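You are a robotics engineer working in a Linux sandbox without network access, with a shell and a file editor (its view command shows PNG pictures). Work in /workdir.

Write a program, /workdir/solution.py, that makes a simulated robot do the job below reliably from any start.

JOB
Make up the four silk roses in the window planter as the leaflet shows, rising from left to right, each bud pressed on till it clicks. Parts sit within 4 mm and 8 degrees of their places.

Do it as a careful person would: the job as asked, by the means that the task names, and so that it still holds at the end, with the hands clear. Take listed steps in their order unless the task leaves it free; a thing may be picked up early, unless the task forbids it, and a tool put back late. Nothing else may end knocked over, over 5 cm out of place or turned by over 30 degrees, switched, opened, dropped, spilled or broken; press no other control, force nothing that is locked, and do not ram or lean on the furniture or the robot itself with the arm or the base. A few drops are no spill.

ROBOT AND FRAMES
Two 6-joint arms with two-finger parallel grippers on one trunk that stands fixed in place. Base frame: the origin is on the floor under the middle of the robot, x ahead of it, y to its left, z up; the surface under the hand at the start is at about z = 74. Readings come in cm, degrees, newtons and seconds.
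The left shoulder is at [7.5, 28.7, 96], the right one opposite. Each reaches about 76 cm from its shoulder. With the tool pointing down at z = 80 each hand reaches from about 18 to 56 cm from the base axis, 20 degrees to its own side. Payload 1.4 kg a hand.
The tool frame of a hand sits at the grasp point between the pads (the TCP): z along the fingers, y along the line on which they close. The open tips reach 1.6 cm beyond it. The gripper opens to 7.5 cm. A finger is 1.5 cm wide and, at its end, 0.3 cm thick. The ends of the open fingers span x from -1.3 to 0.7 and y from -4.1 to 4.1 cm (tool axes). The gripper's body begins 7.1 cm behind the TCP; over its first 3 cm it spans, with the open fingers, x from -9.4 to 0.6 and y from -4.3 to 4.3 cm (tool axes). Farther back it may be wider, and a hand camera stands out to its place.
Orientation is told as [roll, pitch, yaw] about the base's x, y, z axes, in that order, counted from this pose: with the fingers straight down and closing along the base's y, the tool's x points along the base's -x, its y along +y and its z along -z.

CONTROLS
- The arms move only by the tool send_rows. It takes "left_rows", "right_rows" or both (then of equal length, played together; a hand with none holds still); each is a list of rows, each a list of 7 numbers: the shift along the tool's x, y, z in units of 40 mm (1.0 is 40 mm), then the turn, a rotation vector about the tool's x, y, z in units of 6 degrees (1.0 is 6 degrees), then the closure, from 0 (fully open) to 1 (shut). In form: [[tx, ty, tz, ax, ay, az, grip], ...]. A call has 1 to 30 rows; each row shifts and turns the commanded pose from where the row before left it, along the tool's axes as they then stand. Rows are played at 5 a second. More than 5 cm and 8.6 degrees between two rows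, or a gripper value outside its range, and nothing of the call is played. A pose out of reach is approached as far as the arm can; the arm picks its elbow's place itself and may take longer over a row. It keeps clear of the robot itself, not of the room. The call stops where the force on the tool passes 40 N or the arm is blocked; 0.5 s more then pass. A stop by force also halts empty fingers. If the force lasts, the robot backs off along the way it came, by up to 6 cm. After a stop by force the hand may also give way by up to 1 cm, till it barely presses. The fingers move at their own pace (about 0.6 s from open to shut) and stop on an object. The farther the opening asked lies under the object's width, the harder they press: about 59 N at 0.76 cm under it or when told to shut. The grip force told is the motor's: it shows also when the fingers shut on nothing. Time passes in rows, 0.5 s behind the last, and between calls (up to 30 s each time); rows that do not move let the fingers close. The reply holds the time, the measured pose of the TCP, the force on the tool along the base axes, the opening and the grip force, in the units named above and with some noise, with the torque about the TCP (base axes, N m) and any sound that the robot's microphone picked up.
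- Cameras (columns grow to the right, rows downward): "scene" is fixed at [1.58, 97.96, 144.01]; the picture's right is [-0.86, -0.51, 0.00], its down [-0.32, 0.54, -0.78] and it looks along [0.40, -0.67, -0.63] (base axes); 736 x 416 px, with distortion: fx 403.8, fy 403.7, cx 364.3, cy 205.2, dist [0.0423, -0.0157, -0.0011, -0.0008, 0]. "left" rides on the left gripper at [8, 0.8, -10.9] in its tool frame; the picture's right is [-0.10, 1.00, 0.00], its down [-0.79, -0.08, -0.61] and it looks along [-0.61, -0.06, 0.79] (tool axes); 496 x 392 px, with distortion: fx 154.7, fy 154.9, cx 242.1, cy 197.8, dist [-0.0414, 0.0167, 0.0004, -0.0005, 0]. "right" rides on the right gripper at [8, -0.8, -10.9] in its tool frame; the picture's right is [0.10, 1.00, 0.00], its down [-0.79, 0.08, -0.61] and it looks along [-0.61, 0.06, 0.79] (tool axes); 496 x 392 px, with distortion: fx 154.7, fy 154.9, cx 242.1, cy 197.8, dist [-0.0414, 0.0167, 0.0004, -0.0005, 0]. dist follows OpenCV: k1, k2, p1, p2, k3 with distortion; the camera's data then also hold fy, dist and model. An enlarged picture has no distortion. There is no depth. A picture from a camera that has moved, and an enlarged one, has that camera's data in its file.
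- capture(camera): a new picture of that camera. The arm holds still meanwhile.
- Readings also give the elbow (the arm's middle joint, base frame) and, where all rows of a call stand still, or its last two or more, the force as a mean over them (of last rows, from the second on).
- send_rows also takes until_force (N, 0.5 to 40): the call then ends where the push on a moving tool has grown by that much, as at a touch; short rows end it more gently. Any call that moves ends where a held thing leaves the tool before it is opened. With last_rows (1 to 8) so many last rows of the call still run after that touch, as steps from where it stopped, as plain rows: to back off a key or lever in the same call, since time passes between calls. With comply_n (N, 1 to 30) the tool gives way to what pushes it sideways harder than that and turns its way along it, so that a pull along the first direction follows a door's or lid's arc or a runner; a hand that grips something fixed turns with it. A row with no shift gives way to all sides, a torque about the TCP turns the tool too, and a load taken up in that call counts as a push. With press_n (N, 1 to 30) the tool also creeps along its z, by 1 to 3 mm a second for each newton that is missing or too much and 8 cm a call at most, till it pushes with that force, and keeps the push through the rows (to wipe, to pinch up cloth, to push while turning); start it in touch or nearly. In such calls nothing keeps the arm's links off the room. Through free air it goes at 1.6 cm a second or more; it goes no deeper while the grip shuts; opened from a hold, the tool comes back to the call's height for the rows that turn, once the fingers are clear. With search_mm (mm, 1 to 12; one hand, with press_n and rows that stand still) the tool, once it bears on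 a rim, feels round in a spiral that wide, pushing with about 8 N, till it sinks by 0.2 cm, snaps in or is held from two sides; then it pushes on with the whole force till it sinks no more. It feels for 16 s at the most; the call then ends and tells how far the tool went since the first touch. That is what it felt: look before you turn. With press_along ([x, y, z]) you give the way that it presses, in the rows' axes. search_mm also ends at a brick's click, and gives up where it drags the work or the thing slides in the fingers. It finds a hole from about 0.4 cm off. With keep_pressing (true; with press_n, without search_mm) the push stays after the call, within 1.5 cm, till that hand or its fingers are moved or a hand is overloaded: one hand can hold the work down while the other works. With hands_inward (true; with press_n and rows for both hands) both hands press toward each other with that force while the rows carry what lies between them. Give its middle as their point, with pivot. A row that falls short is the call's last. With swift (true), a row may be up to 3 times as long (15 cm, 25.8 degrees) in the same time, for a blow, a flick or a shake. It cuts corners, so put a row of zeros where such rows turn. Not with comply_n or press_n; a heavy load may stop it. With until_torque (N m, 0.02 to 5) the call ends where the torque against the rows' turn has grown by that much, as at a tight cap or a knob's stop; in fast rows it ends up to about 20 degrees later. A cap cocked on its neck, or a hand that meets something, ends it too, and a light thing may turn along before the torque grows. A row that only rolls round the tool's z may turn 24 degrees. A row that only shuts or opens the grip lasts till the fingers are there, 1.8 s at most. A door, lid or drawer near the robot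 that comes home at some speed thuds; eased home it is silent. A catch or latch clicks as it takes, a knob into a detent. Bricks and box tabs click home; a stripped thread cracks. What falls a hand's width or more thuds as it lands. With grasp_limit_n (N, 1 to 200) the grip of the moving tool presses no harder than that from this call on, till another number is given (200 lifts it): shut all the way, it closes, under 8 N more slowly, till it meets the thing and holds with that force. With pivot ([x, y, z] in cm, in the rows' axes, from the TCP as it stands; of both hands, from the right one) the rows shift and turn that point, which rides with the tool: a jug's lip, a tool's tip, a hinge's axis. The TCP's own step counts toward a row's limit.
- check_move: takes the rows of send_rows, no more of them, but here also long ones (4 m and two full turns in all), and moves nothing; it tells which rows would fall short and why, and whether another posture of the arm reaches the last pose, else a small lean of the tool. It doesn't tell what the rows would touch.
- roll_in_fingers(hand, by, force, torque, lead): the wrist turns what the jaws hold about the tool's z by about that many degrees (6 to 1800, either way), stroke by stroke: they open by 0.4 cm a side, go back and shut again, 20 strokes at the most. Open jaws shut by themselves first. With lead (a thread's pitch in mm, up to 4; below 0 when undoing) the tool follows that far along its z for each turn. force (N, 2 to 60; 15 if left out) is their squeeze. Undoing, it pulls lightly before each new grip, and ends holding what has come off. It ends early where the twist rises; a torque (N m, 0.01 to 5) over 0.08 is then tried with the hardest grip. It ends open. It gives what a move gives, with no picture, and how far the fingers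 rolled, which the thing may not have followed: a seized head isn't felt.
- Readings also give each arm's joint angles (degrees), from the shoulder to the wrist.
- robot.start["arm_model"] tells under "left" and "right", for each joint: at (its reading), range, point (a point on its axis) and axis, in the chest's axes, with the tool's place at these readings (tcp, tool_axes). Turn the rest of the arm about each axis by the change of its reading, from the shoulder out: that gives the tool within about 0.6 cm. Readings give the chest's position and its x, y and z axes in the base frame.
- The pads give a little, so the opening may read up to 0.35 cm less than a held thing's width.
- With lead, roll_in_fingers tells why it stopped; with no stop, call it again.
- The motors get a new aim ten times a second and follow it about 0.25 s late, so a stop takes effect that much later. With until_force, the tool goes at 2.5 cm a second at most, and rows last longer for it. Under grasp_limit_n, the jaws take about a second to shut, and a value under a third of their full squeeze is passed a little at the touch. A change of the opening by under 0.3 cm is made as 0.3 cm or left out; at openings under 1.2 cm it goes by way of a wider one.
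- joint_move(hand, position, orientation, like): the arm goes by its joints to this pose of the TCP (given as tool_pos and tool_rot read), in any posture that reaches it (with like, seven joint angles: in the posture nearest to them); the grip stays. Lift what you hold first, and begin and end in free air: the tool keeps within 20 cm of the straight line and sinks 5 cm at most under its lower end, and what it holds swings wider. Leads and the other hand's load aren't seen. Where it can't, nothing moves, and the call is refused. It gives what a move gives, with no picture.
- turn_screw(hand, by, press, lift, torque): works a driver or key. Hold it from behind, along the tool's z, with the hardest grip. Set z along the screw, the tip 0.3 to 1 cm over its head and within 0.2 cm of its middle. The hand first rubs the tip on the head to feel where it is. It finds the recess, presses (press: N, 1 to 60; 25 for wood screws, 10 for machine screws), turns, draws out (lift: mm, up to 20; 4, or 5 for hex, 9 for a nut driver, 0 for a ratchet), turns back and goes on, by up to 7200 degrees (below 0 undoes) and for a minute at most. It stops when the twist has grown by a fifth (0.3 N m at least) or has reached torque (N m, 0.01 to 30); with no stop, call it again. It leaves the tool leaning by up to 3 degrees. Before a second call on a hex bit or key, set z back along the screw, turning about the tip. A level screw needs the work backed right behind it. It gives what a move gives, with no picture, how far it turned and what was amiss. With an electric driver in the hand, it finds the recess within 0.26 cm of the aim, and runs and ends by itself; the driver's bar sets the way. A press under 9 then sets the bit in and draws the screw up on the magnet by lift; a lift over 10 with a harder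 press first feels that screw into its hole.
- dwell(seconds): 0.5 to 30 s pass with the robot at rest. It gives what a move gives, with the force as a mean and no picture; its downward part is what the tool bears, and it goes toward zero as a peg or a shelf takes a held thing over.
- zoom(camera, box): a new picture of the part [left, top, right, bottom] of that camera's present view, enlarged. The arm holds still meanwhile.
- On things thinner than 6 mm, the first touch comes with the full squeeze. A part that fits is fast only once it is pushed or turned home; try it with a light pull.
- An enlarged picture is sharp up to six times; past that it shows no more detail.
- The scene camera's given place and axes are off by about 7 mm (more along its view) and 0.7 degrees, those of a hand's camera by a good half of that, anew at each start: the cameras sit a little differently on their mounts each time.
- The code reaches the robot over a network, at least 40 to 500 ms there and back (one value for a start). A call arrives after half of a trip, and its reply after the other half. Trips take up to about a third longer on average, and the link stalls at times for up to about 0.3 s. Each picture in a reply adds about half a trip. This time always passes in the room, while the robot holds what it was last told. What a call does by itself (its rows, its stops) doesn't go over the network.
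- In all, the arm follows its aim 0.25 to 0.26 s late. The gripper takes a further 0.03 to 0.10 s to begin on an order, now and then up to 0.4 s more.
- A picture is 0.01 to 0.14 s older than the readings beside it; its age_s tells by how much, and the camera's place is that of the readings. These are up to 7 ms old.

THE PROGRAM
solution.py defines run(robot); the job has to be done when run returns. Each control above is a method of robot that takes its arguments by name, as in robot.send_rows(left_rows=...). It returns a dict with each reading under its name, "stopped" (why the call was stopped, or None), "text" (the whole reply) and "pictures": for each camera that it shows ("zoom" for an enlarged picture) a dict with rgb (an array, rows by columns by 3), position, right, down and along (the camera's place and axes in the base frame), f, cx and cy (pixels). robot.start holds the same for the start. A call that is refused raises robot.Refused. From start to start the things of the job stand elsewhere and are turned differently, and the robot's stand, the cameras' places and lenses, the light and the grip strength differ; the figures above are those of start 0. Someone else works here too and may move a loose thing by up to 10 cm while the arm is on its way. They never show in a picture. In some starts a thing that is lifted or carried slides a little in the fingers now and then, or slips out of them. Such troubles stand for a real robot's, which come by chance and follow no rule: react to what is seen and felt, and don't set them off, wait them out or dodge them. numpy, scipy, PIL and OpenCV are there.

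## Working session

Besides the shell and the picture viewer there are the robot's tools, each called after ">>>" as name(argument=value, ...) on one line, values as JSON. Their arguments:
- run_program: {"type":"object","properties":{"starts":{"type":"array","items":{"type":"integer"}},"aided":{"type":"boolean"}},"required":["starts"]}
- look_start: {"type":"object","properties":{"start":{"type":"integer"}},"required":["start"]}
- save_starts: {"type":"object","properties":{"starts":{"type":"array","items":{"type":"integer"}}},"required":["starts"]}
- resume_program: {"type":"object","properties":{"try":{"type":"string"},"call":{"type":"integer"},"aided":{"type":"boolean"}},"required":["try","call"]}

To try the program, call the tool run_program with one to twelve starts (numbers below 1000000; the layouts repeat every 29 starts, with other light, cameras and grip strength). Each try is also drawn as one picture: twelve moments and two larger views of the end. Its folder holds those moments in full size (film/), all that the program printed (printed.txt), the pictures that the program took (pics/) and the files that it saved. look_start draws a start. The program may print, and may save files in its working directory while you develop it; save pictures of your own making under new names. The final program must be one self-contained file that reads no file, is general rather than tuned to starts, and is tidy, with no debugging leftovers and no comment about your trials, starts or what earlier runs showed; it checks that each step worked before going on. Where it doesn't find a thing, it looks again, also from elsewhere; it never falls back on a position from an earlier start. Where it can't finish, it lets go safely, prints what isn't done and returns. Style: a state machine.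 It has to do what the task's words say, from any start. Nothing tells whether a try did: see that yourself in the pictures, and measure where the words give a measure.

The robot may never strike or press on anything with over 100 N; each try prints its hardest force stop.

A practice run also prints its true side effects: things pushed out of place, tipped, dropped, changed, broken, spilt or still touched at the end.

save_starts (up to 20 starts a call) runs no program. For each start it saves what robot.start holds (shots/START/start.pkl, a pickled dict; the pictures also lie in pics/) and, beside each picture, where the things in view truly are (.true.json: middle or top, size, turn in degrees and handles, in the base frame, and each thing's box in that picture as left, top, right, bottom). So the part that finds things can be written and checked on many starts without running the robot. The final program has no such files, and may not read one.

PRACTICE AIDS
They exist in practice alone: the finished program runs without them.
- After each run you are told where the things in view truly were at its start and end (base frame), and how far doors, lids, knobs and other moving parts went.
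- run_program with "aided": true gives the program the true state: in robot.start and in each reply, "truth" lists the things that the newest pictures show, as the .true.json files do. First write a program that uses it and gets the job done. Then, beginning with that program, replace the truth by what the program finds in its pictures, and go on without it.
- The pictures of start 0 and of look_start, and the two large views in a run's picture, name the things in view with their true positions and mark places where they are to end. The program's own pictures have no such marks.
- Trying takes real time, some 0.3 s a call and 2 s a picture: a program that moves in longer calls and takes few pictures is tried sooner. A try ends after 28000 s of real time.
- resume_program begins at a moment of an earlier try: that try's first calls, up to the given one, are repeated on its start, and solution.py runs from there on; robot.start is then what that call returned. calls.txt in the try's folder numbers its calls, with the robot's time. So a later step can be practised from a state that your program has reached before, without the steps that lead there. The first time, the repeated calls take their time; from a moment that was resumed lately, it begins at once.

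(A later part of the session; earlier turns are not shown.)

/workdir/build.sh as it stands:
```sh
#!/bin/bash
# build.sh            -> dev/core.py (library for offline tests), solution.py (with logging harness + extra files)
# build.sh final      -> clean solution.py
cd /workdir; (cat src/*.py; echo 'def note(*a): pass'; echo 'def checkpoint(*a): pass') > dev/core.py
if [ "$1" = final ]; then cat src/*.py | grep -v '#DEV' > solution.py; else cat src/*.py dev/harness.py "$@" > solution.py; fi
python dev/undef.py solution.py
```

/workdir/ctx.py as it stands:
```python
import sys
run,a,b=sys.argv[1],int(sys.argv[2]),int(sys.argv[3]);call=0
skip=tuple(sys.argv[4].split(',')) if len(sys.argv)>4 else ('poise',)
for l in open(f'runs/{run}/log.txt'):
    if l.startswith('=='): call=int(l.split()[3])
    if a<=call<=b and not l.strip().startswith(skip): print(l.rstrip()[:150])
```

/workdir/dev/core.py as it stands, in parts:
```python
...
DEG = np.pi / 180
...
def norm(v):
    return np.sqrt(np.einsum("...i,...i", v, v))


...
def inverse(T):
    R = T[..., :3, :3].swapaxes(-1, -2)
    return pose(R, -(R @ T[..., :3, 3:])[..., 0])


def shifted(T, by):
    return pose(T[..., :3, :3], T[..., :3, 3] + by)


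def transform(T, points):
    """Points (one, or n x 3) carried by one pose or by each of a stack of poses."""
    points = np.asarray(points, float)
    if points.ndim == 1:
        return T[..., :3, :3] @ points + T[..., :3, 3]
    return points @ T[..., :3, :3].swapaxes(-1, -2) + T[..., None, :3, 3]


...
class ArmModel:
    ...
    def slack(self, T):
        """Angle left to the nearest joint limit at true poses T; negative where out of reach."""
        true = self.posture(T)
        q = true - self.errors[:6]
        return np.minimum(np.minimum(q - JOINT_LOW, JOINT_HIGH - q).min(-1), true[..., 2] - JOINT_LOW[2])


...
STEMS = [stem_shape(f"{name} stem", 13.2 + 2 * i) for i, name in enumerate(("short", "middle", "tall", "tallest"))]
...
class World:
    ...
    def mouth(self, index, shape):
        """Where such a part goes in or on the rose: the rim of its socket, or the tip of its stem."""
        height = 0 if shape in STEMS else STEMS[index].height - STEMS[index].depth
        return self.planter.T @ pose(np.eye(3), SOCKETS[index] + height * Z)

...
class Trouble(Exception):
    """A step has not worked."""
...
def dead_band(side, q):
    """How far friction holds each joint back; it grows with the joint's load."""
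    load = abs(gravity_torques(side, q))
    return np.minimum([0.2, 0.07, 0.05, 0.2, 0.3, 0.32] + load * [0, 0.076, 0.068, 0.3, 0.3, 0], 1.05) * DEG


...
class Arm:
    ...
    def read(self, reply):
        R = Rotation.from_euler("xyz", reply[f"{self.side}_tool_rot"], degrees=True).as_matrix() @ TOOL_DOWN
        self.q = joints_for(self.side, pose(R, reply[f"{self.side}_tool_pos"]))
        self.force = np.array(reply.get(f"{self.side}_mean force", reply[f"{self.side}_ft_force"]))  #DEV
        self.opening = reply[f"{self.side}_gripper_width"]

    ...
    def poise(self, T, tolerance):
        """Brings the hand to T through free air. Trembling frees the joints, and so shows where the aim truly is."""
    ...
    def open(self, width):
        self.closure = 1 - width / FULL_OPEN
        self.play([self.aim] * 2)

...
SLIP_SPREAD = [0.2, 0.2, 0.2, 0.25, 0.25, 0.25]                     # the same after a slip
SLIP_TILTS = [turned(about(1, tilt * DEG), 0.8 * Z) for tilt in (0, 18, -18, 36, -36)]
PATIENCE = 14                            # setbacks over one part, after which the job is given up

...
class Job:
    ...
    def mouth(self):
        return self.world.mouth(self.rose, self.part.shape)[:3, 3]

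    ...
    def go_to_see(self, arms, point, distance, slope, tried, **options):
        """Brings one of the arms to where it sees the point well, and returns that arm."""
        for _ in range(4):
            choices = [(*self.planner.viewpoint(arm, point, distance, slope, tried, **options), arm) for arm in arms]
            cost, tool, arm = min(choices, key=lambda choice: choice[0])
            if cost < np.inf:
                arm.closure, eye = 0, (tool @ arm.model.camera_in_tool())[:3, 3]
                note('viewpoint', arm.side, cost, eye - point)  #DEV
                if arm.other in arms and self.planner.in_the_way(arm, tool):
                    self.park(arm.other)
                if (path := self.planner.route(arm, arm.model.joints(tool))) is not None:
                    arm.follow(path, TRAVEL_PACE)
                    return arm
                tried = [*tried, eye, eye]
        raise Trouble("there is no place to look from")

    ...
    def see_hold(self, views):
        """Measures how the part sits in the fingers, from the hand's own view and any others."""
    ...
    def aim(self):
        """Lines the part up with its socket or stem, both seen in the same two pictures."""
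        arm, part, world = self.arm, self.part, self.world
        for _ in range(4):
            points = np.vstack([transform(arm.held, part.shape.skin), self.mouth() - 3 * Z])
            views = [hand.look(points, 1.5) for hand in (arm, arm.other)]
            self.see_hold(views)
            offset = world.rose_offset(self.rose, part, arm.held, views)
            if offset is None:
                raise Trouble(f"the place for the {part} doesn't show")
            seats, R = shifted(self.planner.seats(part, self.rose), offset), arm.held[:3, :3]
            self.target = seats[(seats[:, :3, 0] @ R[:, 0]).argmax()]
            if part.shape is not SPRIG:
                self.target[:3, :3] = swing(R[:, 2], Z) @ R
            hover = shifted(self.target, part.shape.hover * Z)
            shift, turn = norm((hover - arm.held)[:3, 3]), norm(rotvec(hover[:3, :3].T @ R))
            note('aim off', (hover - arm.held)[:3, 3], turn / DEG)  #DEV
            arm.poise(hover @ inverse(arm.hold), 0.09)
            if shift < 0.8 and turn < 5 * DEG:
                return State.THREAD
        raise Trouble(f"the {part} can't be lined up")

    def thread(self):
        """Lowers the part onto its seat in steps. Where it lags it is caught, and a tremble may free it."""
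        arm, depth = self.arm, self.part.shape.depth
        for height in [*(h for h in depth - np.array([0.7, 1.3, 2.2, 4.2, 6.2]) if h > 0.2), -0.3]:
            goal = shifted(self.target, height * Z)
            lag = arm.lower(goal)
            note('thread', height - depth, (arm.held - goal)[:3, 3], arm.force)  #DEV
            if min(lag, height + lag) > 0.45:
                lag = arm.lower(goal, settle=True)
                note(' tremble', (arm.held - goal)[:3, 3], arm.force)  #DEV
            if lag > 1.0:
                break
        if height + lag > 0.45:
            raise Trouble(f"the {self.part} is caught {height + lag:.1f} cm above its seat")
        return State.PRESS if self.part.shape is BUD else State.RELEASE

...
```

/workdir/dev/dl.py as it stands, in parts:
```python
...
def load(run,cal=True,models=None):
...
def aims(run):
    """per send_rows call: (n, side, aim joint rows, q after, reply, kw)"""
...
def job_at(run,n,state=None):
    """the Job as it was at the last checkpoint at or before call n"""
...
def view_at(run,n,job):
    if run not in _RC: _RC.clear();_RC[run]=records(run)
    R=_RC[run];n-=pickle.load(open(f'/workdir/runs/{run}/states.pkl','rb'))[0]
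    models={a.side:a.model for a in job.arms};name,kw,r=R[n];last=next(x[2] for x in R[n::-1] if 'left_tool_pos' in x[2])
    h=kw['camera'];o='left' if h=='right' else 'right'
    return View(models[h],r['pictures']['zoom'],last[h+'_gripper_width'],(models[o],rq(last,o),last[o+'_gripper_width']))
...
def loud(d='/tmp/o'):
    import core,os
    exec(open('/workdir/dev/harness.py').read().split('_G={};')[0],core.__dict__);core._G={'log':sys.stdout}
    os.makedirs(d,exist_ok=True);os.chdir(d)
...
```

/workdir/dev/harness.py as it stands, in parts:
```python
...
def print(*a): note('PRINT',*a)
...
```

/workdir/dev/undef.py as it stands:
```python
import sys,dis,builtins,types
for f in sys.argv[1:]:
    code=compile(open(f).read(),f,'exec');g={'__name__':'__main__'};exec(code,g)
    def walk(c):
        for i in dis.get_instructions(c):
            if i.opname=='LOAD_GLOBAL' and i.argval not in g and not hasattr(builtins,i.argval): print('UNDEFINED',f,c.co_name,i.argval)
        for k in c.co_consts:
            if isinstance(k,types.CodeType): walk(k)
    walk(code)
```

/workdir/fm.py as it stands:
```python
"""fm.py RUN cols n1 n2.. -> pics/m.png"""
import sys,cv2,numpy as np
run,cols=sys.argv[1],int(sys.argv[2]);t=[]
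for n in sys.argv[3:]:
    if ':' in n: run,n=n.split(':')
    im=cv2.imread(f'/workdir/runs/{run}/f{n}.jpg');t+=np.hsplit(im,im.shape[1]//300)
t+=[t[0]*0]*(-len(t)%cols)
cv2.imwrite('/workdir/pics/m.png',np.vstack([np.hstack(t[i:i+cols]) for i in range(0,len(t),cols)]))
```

```bash
cd /workdir; python ctx.py 023_start56 690 730 planter,poise,confirm | cut -c1-170; grep -n "caught\|== THREAD" runs/023_start56/log.txt | tail -8; python fm.py 023_start56 5 323 324 326 327 329 333 334 338 339 342; cat > dev/st_tr.py <<'E'
import glob,collections,sys
C=collections.Counter()
for f in sorted(sum([glob.glob(f'/workdir/runs/{r}_*/log.txt') for r in sys.argv[1:]],[])):
    L=open(f).read().split('\n')
    for i,l in enumerate(L):
        if l.startswith('choose'): kind=l.split('[')[0].split()[-1]
        if l.startswith('== THREAD'):
            j=i+1;T=[]
            while j<len(L) and not L[j].startswith(('== CHOOSE','== RECOVER','END')): T.append(L[j]);j+=1
            tr=any('tremble' in x for x in T);res='caught' if any('caught' in x for x in T) else 'unseen' if any('on its seat' in x for x in T) else 'ok'
            if any('thud' in x for x in T): res+=' thud'
            C[kind,tr,res]+=1
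            if res.startswith('unseen') and kind!='stem' or 'thud' in res: print(f,l,kind,tr,res)
for k in sorted(C): print(k,C[k])
E
python dev/st_tr.py 016 017 021 022 023
```

```text
== CARRY call 695 t 1438 cpu 168 done 15
carry True [46.77 24.62 88.85] [0. 0. 1.] [ -6.37  10.99 112.23  22.4    5.68  12.8 ]
viewpoint right 4.36 [-25.25 -17.55   7.57]
== AIM call 699 t 1453 cpu 169 done 15
 see <0.95 11.1/11.3 d0.14 #395> [0.03 0.01 0.01]
 see <0.92 6.5/6.6 d0.15 #396> [-0.1   0.11  0.  ]
 measure <0.96 11.0/11.2 6.5/6.6 d0.07 #397>
hold [-0.75  0.57 -0.15] at [-0.23  0.15  0.95] 5.46
 pair <0.94 11.1/11.3 d0.12 #398> <0.85 15.0/17.3 d0.13 #399> [ 0.03 -0.01 -0.01] [0.01 0.14 0.06] sight [ 12.2   -4.81 -12.84]
 pair <0.92 6.6/6.7 d0.15 #400> <0.85 14.2/16.3 d0.15 #401> [-0.12  0.1   0.01] [-0.13  0.2   0.09] sight [ 25.24  17.42 -12.8 ]
 offset [0.02 0.13 0.05] res 0.01
aim off [-0.16  0.17  0.04] 0.79
== THREAD call 702 t 1457 cpu 169 done 15
thread -0.70 [ 0.63 -0.18  0.71] [-0.7  0.4  2.7]
 tremble [ 0.64 -0.06  0.73] [ 0.6 -0.1  1. ]
thread -1.30 [ 1.01 -0.16  1.  ] [0.  0.3 2.9]
 tremble [ 0.92 -0.18  0.95] [-1.6  0.7  0.7]
thread -2.10 [ 1.22 -0.16  1.  ] [ 2.1 -0.1  2.7]
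 tremble [ 1.18 -0.18  1.01] [-0.3  0.8  0.6]
PRINT thread: the pink petal ring is caught 0.7 cm above its seat
== RECOVER call 708 t 1472 cpu 169 done 15
== CARRY call 713 t 1475 cpu 169 done 15
carry True [46.77 24.62 88.85] [0. 0. 1.] [ -5.99  10.69 112.86  21.68   6.75  13.21]
viewpoint right 6.29 [-17.27 -18.72   5.96]
== AIM call 718 t 1494 cpu 170 done 15
 see <0.40 4.5/10.7 d0.15 #405> [ 0.4  -0.28  1.17]
 see <0.35 3.7/10.3 d0.15 #406> [-0.44  0.14 -1.73]
PRINT aim: the pink petal ring doesn't show in the hand
== RECOVER call 720 t 1494 cpu 170 done 15
== CARRY call 724 t 1496 cpu 171 done 15
carry True [46.77 24.62 88.85] [0. 0. 1.] [ -5.99  10.69 112.86  21.68   6.75  13.21]
viewpoint right 8.69 [-21.99 -16.12   6.9 ]
== AIM call 729 t 1516 cpu 171 done 15
 see <0.40 4.4/10.5 d0.15 #410> [ 0.43 -0.19  1.16]
 see <0.37 4.0/10.3 d0.15 #411> [-0.23 -0.23 -1.75]
PRINT aim: the pink petal ring doesn't show in the hand
1011:== THREAD call 799 t 1659 cpu 181 done 15
1016:PRINT thread: the pink petal ring is caught 1.7 cm above its seat
1046:== THREAD call 821 t 1706 cpu 183 done 15
1088:== THREAD call 848 t 1761 cpu 185 done 16
1093:PRINT thread: the yellow bud is caught 1.1 cm above its seat
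1114:== THREAD call 867 t 1807 cpu 186 done 16
1119:PRINT thread: the yellow bud is caught 1.0 cm above its seat
1140:== THREAD call 886 t 1850 cpu 187 done 16
/workdir/runs/016_start2/log.txt == THREAD call 286 t 629 cpu 64 done 6 sprig False unseen
/workdir/runs/016_start2/log.txt == THREAD call 325 t 721 cpu 72 done 7 sprig False unseen
/workdir/runs/016_start23/log.txt == THREAD call 605 t 1439 cpu 247 done 11 calyx False unseen
/workdir/runs/016_start24/log.txt == THREAD call 258 t 493 cpu 56 done 5 sprig False unseen
/workdir/runs/017_start22/log.txt == THREAD call 430 t 835 cpu 83 done 9 calyx False unseen
/workdir/runs/017_start42/log.txt == THREAD call 467 t 968 cpu 106 done 10 calyx False unseen
/workdir/runs/017_start43/log.txt == THREAD call 237 t 442 cpu 62 done 4 sprig False unseen
/workdir/runs/021_start44/log.txt == THREAD call 474 t 1058 cpu 109 done 11 calyx True unseen thud
/workdir/runs/021_start49/log.txt == THREAD call 595 t 1424 cpu 198 done 13 ring False unseen
/workdir/runs/021_start50/log.txt == THREAD call 219 t 418 cpu 61 done 4 sprig False unseen
/workdir/runs/023_start54/log.txt == THREAD call 229 t 526 cpu 62 done 4 sprig False unseen
/workdir/runs/023_start55/log.txt == THREAD call 435 t 1024 cpu 270 done 7 sprig True unseen
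/workdir/runs/023_start62/log.txt == THREAD call 500 t 1042 cpu 96 done 11 calyx True unseen
/workdir/runs/023_start74/log.txt == THREAD call 216 t 411 cpu 62 done 4 sprig False unseen
('bud', False, 'ok') 168
('bud', True, 'caught') 27
('bud', True, 'ok') 7
('calyx', False, 'ok') 208
('calyx', False, 'unseen') 3
('calyx', True, 'caught') 7
('calyx', True, 'ok') 5
('calyx', True, 'unseen') 1
('calyx', True, 'unseen thud') 1
('ring', False, 'ok') 190
('ring', False, 'unseen') 1
('ring', True, 'caught') 8
('ring', True, 'ok') 1
('sprig', False, 'ok') 225
('sprig', False, 'unseen') 7
('sprig', True, 'caught') 1
('sprig', True, 'ok') 3
('sprig', True, 'unseen') 1
('stem', False, 'ok') 188
('stem', False, 'unseen') 10
('stem', True, 'caught') 6
('stem', True, 'ok') 42
```

View /workdir/pics/m.png

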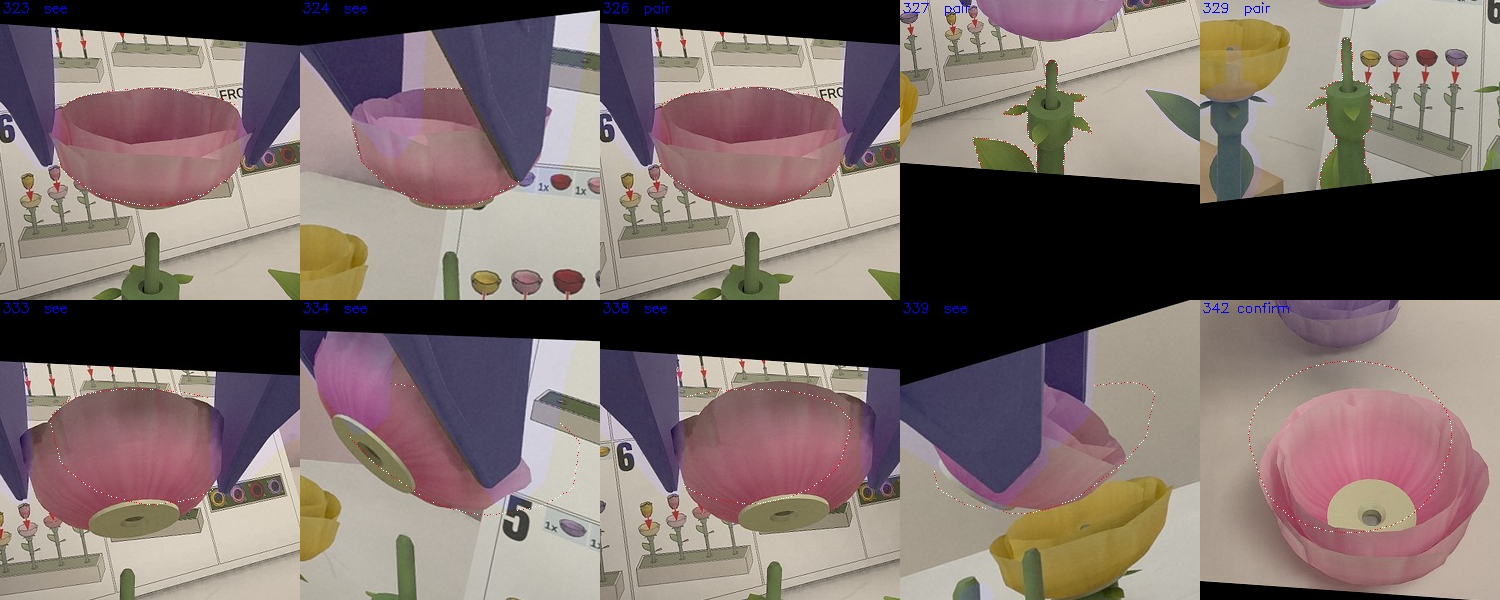

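```bash
cd /workdir; cat > dev/st_tr2.py <<'E'
import glob,collections,sys,re
for f in sorted(sum([glob.glob(f'/workdir/runs/{r}_*/log.txt') for r in sys.argv[1:]],[])):
    L=open(f).read().split('\n')
    for i,l in enumerate(L):
        if l.startswith('choose'): kind=l.split('[')[0].split()[-1];side=l.split()[-2]
        if l.startswith('== THREAD'):
            j=i+1;T=[]
            while j<len(L) and not L[j].startswith(('== CHOOSE','== RECOVER','END')): T.append(L[j]);j+=1
            tr=any('tremble' in x for x in T);res='caught' if any('caught' in x for x in T) else 'unseen' if any('on its seat' in x for x in T) else 'ok'
            if tr and kind!='stem' and (res!='caught' or kind!='bud'):
                print(kind,res,side,f.split('/')[3],l.split()[3],L[i-1][5:] if L[i-1].startswith('poise') else '',' '.join(('t' if 'tremble' in x else '|')+x.split('[')[1].split(']')[0].split()[2] for x in T if x.startswith(('thread',' tremble'))))
E
python dev/st_tr2.py 016 017 021 022 023 | sort; cd dev; python - <<'E'
from dl import *
for n,h,A,q,r,kw in aims('023_start62'):
    if 483<=n<=502: print(n,h,len(A),'q-aim',(q-A[-1])/DEG,'band',dead_band(h,q)/DEG, 'q',q/DEG)
E
```

```text
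bud ok left 016_start26 829  [ 0.03  0.02 -0.05] |0.66 t0.26 |0.13
bud ok left 021_start44 903  [0.02 0.07 0.06] |0.69 t0.33 |0.51
bud ok left 021_start50 723  [-0.14 -0.08  0.24] |0.78 t0.06 |0.25
bud ok right 017_start39 1006  [ 0.01  0.08 -0.35] |0.62 t0.1 |0.15
bud ok right 017_start39 720  [-0.03  0.05  0.06] |0.73 t-0.03 |0.23
bud ok right 017_start39 959  [ 0.07 -0.08  0.17] |0.66 t-0.01 |0.08
bud ok right 021_start39 883  [-0.02  0.02 -0.32] |0.7 t0.58 |0.56
calyx caught left 017_start27 483  [-0.01 -0.08 -0.04] |0.7 t0.71 |0.92 t0.41 |1.21 t1.24
calyx caught left 017_start38 460  [ 0.03 -0.06 -0.02] |0.48 t-0.17 |0.34 |0.82 t0.81 |2.1 t2.06
calyx caught left 017_start8 411  [0.01 0.05 0.06] |0.7 t0.75 |1.24 t1.29
calyx caught left 021_start39 438  [ 0.03 -0.11 -0.4 ] |0.66 t0.69 |1.2 t1.23
calyx caught left 022_start32 379  [0.05 0.01 0.04] |0.72 t0.75 |1.24 t1.28
calyx caught right 021_start39 493  [ 0.03 -0.16 -0.44] |0.73 t0.77 |1.28 t1.31
calyx caught right 021_start39 512  [ 0.17 -0.04  0.4 ] |0.7 t0.77 |1.31 t1.38
calyx ok left 017_start42 412  [-0.07  0.04 -0.  ] |-0.05 |0.41 |0.78 t0.74 |0.19
calyx ok left 023_start59 496  [-0.   -0.02 -0.06] |0.07 |0.21 |1.1 t1. |0.34
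calyx ok left 023_start62 402  [-0.02  0.   -0.05] |0.78 t-0.02 |0.08 |-0.14 |0.31
calyx ok right 017_start39 470  [-0.06 -0.02 -0.12] |0.24 |0.16 |0.71 t0.3 |0.29
calyx ok right 021_start33 467  [-0.06 -0.1   0.14] |0.5 t-0.26 |-0.27 |-0.06 |0.19
calyx unseen left 021_start44 474  [ 0.57 -0.45  0.31] |0.51 t-0.13 |0.4 |0.81 t0.43 |0.02
calyx unseen right 023_start62 500  [-0.08  0.01  0.69] |0.71 t0.51 |0.6 t-0.07 |0.53 t0.44 |0.71
ring caught left 023_start56 569  [-0.03 -0.07  0.1 ] |0.65 t0.67 |1.14 t0.91 |1.23 t1.17
ring caught left 023_start56 702  [-0.02 -0.06 -0.04] |0.71 t0.73 |1. t0.95 |1. t1.01
ring caught left 023_start56 777  [ 0.13 -0.1   0.05] |0.65 t0.67 |1.19 t1.22
ring caught left 023_start56 799  [ 0.04 -0.02  0.05] |0.73 t0.75 |1.24 t1.23
ring caught left 023_start73 508  [-0.04 -0.08 -0.01] |0.64 t0.69 |1.18 t1.23
ring caught right 021_start33 580  [ 0.04 -0.02  0.12] |0.56 t0.6 |1.18 t1.23
ring caught right 021_start39 663  [-0.    0.11  0.2 ] |0.54 t0.52 |1.09 t1.08
ring caught right 021_start49 659  [0.03 0.   0.02] |0.65 t0.7 |1.22 t1.22
ring ok left 021_start22 643  [ 0.02 -0.05  0.22] |0.52 t-0.09 |0.28 |0.26
sprig caught left 023_start55 392  [0.01 0.03 0.03] |0.4 |0.72 t0.75 |1.58 t1.61
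sprig ok left 017_start39 291  [-0.14  0.09  0.  ] |-0.1 |0.3 |0.47 t-0.11 |-0.07 |0.14 |0.19
sprig ok left 021_start39 284  [-0.04  0.15  0.03] |0.56 t0.28 |0.05 |0.31 |-0.19 |-0.03 |0.18
sprig ok left 023_start68 278  [-0.03 -0.1  -0.04] |0.04 |0.46 t0.11 |0.19 |0.15 |0.05 |0.17
sprig unseen left 023_start55 435  [-0.09 -0.03 -0.01] |0.03 |0.04 |0.06 |1.12 t0.1 |-0.01 |0.34
483 left 21 q-aim [ 0.14 -1.76  2.58 -1.7  -0.86 -0.51] band [0.2  0.71 0.49 0.59 0.36 0.32] q [-2.35 13.51 88.08 19.31 34.67 24.09]
484 right 21 q-aim [ 0.33  0.21 -0.08  0.03  0.1   0.13] band [0.2  0.99 0.48 0.56 0.31 0.32] q [40.9  43.32 53.33 36.33  4.71  4.83]
487 right 19 q-aim [ 0.3   0.43 -0.12  0.02  0.03  0.24] band [0.2  0.95 0.49 0.58 0.31 0.32] q [40.94 38.06 65.42 24.76  4.75  4.91]
488 right 13 q-aim [ 0.32 -0.01  0.83 -0.31  0.33  0.12] band [0.2  0.95 0.49 0.58 0.31 0.32] q [40.97 37.21 66.59 24.28  5.17  4.66]
489 right 13 q-aim [ 0.34  0.15 -0.15  0.23  0.37  0.28] band [0.2  0.95 0.49 0.59 0.31 0.32] q [40.99 37.54 65.01 25.01  5.04  4.86]
492 right 30 q-aim [ 0.41  1.91 -2.68  1.29  0.39  0.22] band [0.2  1.05 0.44 0.53 0.31 0.32] q [40.85 57.   23.06 58.26  4.87  4.22]
493 right 5 q-aim [ 0.26  0.12  1.09 -0.72  0.14 -0.01] band [0.2  1.05 0.45 0.52 0.31 0.32] q [40.96 56.57 26.24 56.94  5.03  4.39]
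494 right 13 q-aim [ 0.39 -0.27  1.97 -0.96  0.15  0.14] band [0.2  1.05 0.45 0.52 0.31 0.32] q [41.12 56.16 26.49 57.21  5.13  4.75]
495 right 13 q-aim [ 0.35 -1.52  4.04 -2.03  0.28  0.28] band [0.2  1.04 0.45 0.52 0.31 0.32] q [41.   55.19 27.68 56.5   5.28  4.85]
498 right 20 q-aim [ 0.29 -1.24  3.56 -1.39  0.09  0.13] band [0.2  1.05 0.43 0.51 0.32 0.32] q [41.52 60.42 17.32 62.52  6.75  4.25]
499 right 14 q-aim [ 0.38 -0.12  1.77 -0.73  0.16  0.21] band [0.2  1.05 0.43 0.52 0.32 0.32] q [41.66 61.55 15.53 62.91  6.92  4.42]
500 right 13 q-aim [ 0.46 -1.76  3.53 -1.76  0.34  0.28] band [0.2  1.05 0.43 0.52 0.32 0.32] q [41.69 59.74 17.29 61.96  7.08  4.45]
501 right 30 q-aim [ 0.35  0.34  1.03 -0.22  0.29  0.3 ] band [0.2  1.05 0.46 0.52 0.32 0.32] q [41.52 54.78 32.03 52.67  6.9   4.43]
502 right 5 q-aim [0.35 0.24 0.17 0.42 0.31 0.28] band [0.2  1.05 0.46 0.52 0.32 0.32] q [41.51 54.09 33.39 51.8   6.9   4.4 ]
```

```bash
cd /workdir; sed -e "s/if tr and kind!='stem' and (res!='caught' or kind!='bud'):/if tr and kind=='stem':/" dev/st_tr2.py > /tmp/s.py; python /tmp/s.py 016 017 021 022 023 | sort | cut -d' ' -f2- | cut -c1-150 | awk 'NR<=6 || /\] \|0\.[4-9]/'; cat > dev/st_po.py <<'E'
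from dl import *
rows=[]
for f in sorted(sum([glob.glob(f'/workdir/runs/{r}_*/log.txt') for r in sys.argv[1:]],[])):
    run=f.split('/')[3];L=open(f).read().split('\n')
    import core
    g=dict(core.__dict__);exec(open('/workdir/dev/harness.py').read(),g)
    S={};h=open(f'/workdir/runs/{run}/states.pkl','rb')
    while True:
        try: r=pickle.load(h)
        except EOFError: break
        if r[1]=='THREAD': S[r[0]]=r[2]
    for i,l in enumerate(L):
        if l.startswith('== THREAD'):
            n=int(l.split()[3]);j=g['_thaw'](S[n],None);a=j.arm;sh=j.part.shape
            hover=shifted(j.target,sh.hover*Z);e=(a.held-hover)[:3,3]
            sl=a.model.slack(np.array([hover,j.target])@inverse(a.hold)).min()/DEG
            first=float(L[i+1].split('[')[1].split(']')[0].split()[2]) if L[i+1].startswith('thread') else 0
            rows.append((norm(e[:2]),abs(e[2]),sl,first>0.45,sh in STEMS))
            if sl<1 or norm(e[:2])>0.25 or abs(e[2])>0.4: print(run,n,sh.name,a.side,e,round(sl,1),first)
R=np.array(rows);R=R[R[:,4]==0]
for lo,hi in [(0,.05),(.05,.09),(.09,.14),(.14,.2),(.2,9)]:
    m=(R[:,0]>=lo)&(R[:,0]<hi);print(lo,hi,m.sum(),R[m,3].mean().round(2))
E
cd dev; timeout 550 python st_po.py 021 022 023
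```

```text
caught left 016_start25 165  [ 0.08  0.08 -0.14] |0.45 |0.96 t0.36 |0.54 t0.52 |1.2 t1.11
caught left 016_start25 185  [-0.03  0.03  0.04] |0.31 |0.88 t0.93 |1.56 t1.6
caught left 017_start42 133  [ 0.04 -0.04 -0.01] |0.58 t0.55 |1.08 t0.36 |0.25 |0.94 t0.88
caught left 021_start44 199  [-0.03  0.02 -0.05] |0.64 t0.68 |1.21 t1.26
caught left 022_start31 164  [-0.04  0.03 -0.03] |0.06 |-0.11 |0.74 t0.77 |2.4 t2.4
caught left 023_start62 169  [-0.21  0.04 -0.23] |0.45 |1. t0.38 |0.49 t0.45 |1.27 t1.24
ok left 016_start22 268  [-0.01 -0.04 -0.  ] |0.58 t0.1 |0.27 |0.01 |0.23
ok left 016_start22 299  [-0.14 -0.04 -0.2 ] |0.54 t0.48 |0.17 |0.11 |0.27
ok left 016_start25 134  [0.09 0.06 0.  ] |0.43 |0.93 t0.24 |0.25 |0.83 t0.62
ok left 016_start25 205  [-0.19 -0.03 -0.17] |0.55 t0.53 |1.06 t0.5 |0.34 |0.48
ok left 016_start27 135  [-0.02  0.02  0.02] |0.43 |1.01 t0.34 |0.29 |0.2
ok left 016_start27 163  [-0.06  0.02  0.05] |0.58 t0.27 |0.17 |0.11 |0.27
ok left 016_start27 195  [-0.01  0.07  0.03] |0.57 t0.14 |0.08 |-0.04 |0.31
ok left 016_start3 190  [-0.01 -0.07  0.05] |0.41 |0.56 t0.23 |0.35 |0.67
ok left 017_start22 151  [-0.13  0.03 -0.06] |0.49 t0.49 |1.03 t0.85 |0.19 |0.25
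ok left 017_start22 183  [-0.1  -0.03 -0.22] |0.53 t0.54 |1.06 t0.37 |0.24 |0.41
ok left 017_start39 192  [-0.09 -0.05  0.33] |0.41 |0.86 t0.09 |-0.04 |0.27
ok left 017_start42 185  [ 0.04  0.1  -0.25] |0.61 t0.03 |-0.03 |0.15 |0.3
ok left 017_start43 171  [ 0.06 -0.11 -0.03] |0.56 t0.19 |0.06 |0.09 |0.33
ok left 017_start8 199  [-0.03 -0.02 -0.01] |0.46 t-0.02 |0.03 |0.04 |0.28
ok left 021_start30 185  [0.   0.02 0.02] |0.52 t0.19 |0.07 |0.12 |0.3
ok left 021_start33 132  [ 0.02 -0.02  0.02] |0.48 t0.44 |-0.09 |0.01 |0.2
ok left 021_start33 162  [0.02 0.16 0.11] |0.42 |1. t0.29 |0.26 |0.62
ok left 021_start44 218  [-0.06  0.12 -0.02] |0.52 t-0.08 |0.1 |-0.02 |0.32
ok left 021_start8 162  [ 0.02 -0.06  0.01] |0.48 t0.08 |0. |0.1 |0.33
ok left 022_start32 191  [ 0.04 -0.06 -0.02] |0.54 t0.03 |0.13 |0.08 |0.28
ok left 022_start40 192  [ 0.03 -0.01  0.02] |0.53 t0.12 |-0.04 |0.01 |0.3
ok left 022_start70 207  [-0.16  0.01 -0.03] |0.45 |0.97 t0.49 |0.46 t0.4 |0.68
ok left 022_start71 158  [-0.01 -0.05 -0.07] |0.41 |0.67 t0.26 |0.27 |0.63
ok left 023_start53 201  [ 0.03 -0.11 -0.14] |0.47 t0.43 |0.45 |0.22 |0.23
ok left 023_start56 136  [-0.02  0.03 -0.01] |0.51 t-0.01 |-0.02 |0.01 |0.23
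ok left 023_start56 199  [-0.2  -0.08  0.14] |0.6 t0.18 |0.21 |-0.02 |0.27
ok left 023_start62 103  [-0.09 -0.14  0.01] |0.41 |0.93 t0.65 |0.03 |0.53
ok left 023_start62 136  [-0.11  0.06 -0.01] |0.47 t0.25 |-0.06 |-0.03 |0.24
ok left 023_start62 227  [ 0.14  0.02 -0.  ] |0.55 t-0.07 |0.06 |0.02 |0.23
ok left 023_start64 193  [-0.11  0.1  -0.12] |0.53 t0.03 |0.03 |0.06 |0.33
ok left 023_start73 164  [-0.03 -0.05 -0.01] |0.54 t0.05 |0.11 |0.15 |0.26
ok left 023_start73 195  [-0.01  0.05  0.02] |0.6 t0.17 |0.02 |0.2 |0.3
021_start22 610 petal ring right [0.02 0.07 0.53] 16.4 -0.11
021_start39 102 short stem left [-0.16  0.21 -0.07] 65.1 -0.08
021_start39 493 calyx right [ 0.03 -0.16 -0.44] 34.2 0.73
021_start39 512 calyx right [ 0.17 -0.04  0.4 ] 41.7 0.7
021_start39 833 bud left [0.09 0.09 0.43] 14.4 -0.16
021_start44 474 calyx left [ 0.57 -0.45  0.31] 4.6 0.51
021_start48 595 petal ring right [0.03 0.02 0.42] 16.8 -0.05
021_start49 164 tall stem left [ 0.28 -0.08  0.1 ] 48.2 -0.02
022_start52 541 petal ring right [ 0.04 -0.07 -0.42] 8.2 0.33
022_start71 628 petal ring right [-0.03 -0.02 -0.43] 6.1 0.39
022_start72 211 tallest stem left [-0.22  0.15 -0.11] 45.6 -0.07
023_start62 500 calyx right [-0.08  0.01  0.69] -18.2 0.71
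023_start66 194 tallest stem left [ 0.22 -0.12  0.11] 53.5 0.14
0 0.05 208 0.04
0.05 0.09 208 0.08
0.09 0.14 71 0.1
0.14 0.2 33 0.27
0.2 9 8 0.12
```

```bash
cd /workdir; python - <<'E'
import sys;sys.path.insert(0,'dev');from ed import *
sub(80,"""        for _ in range(4):
            points = np.vstack([transform(arm.held, part.shape.skin), self.mouth() - 3 * Z])""","""        for tolerance in (0.15, 0.2, 0.25, 0.3):
            points = np.vstack([transform(arm.held, part.shape.skin), self.mouth() - 3 * Z])""")
sub(80,"""            arm.poise(hover @ inverse(arm.hold), 0.09)
            if shift < 0.8 and turn < 5 * DEG:
""","""            if turn > 20 * DEG or arm.model.slack(np.array([hover, self.target]) @ inverse(arm.hold)).min() < -DEG:
                raise Trouble(f"the {part} has turned in the fingers")
            arm.poise(hover @ inverse(arm.hold), 0.09)
            if shift < 0.8 and turn < 5 * DEG and norm((hover - arm.held)[:2, 3]) < tolerance:
""")
sub(80,"""            if lag > 1.0:
                break
        if height""","""            on_tip = self.part.shape not in STEMS and height + lag > depth - 0.12
            if on_tip or lag > 1.0:
                break
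        if height""")
sub(80,"(0, 18, -18, 36, -36)]","(0, 18, -18, 36, -36, 54, -54)]")
sub(80,"PATIENCE = 14 ","PATIENCE = 18 ")
E
./build.sh; cd dev; cat > t_sl.py <<'E'
from dl import *
loud()
for run,n in [('023_start56',585),('023_start56',718),('022_start31',182)]:
    j=job_at(run,n,'AIM');V=[view_at(run,n+k,j) for k in (1,2)];t0=time.time()
    try: j.see_hold(V)
    except Trouble as t: print(t)
    print(time.time()-t0)
E
python t_sl.py; timeout 400 python t_smoke.py 022_start65 2>&1 | grep -v '^    ' | tail -30
```

```text
 see <0.50 5.8/11.0 d0.15 #1> [ 0.23 -0.77  0.84]
 see <0.24 2.2/8.6 d0.15 #2> [-0.1  -0.09 -0.77]
the pink petal ring doesn't show in the hand
0.4428572654724121
 see <0.40 4.5/10.7 d0.15 #3> [ 0.4  -0.28  1.17]
 see <0.35 3.7/10.3 d0.15 #4> [-0.44  0.14 -1.73]
the pink petal ring doesn't show in the hand
0.42681431770324707
slipped 0.00 0.00 -2.53 <0.97 21.6/21.8 d0.23 #5>
 see <0.97 21.7/21.8 d0.15 #6> [-0.03 -0.02 -0.01]
 see <0.96 21.7/22.3 d0.15 #7> [-0.95  0.04  0.45]
 measure <0.98 21.7/21.8 21.6/22.1 d0.06 #8>
hold [0.38 7.17 0.79] at [1.06 0.07 2.61] 0.36
0.5243337154388428
CHOOSE 83 State.PICK
CHOOSE 797 State.PICK
PICK 83 trouble the short stem is no longer where it was
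PICK 776 trouble the violet bud is no longer where it was
CARRY 93 State.AIM
CARRY 790 State.SET_DOWN
AIM 97 State.THREAD
AIM 727 State.THREAD
THREAD 102 State.RELEASE
THREAD 732 State.PRESS
PRESS 699 State.STRAIGHTEN
PRESS 734 State.STRAIGHTEN
RELEASE 739 State.RELEASE
RELEASE 106 State.CHECK
RELEASE 739 State.CHECK
CHECK 109 State.CHOOSE
CHECK 742 State.CHOOSE
SET_DOWN 460 trouble the calyx has not stayed as it was set down
SET_DOWN 460 trouble the calyx has not stayed as it was set down
RECOVER 141 State.CHECK
RECOVER 455 State.CARRY
```

```bash
cd /workdir; python - <<'E'
import sys;sys.path.insert(0,'dev');from ed import *
sub(80,"(0, 18, -18, 36, -36, 54, -54)]","(0, 18, -18, 36, -36)]")
E
./build.sh
```

```text
(no output)
```

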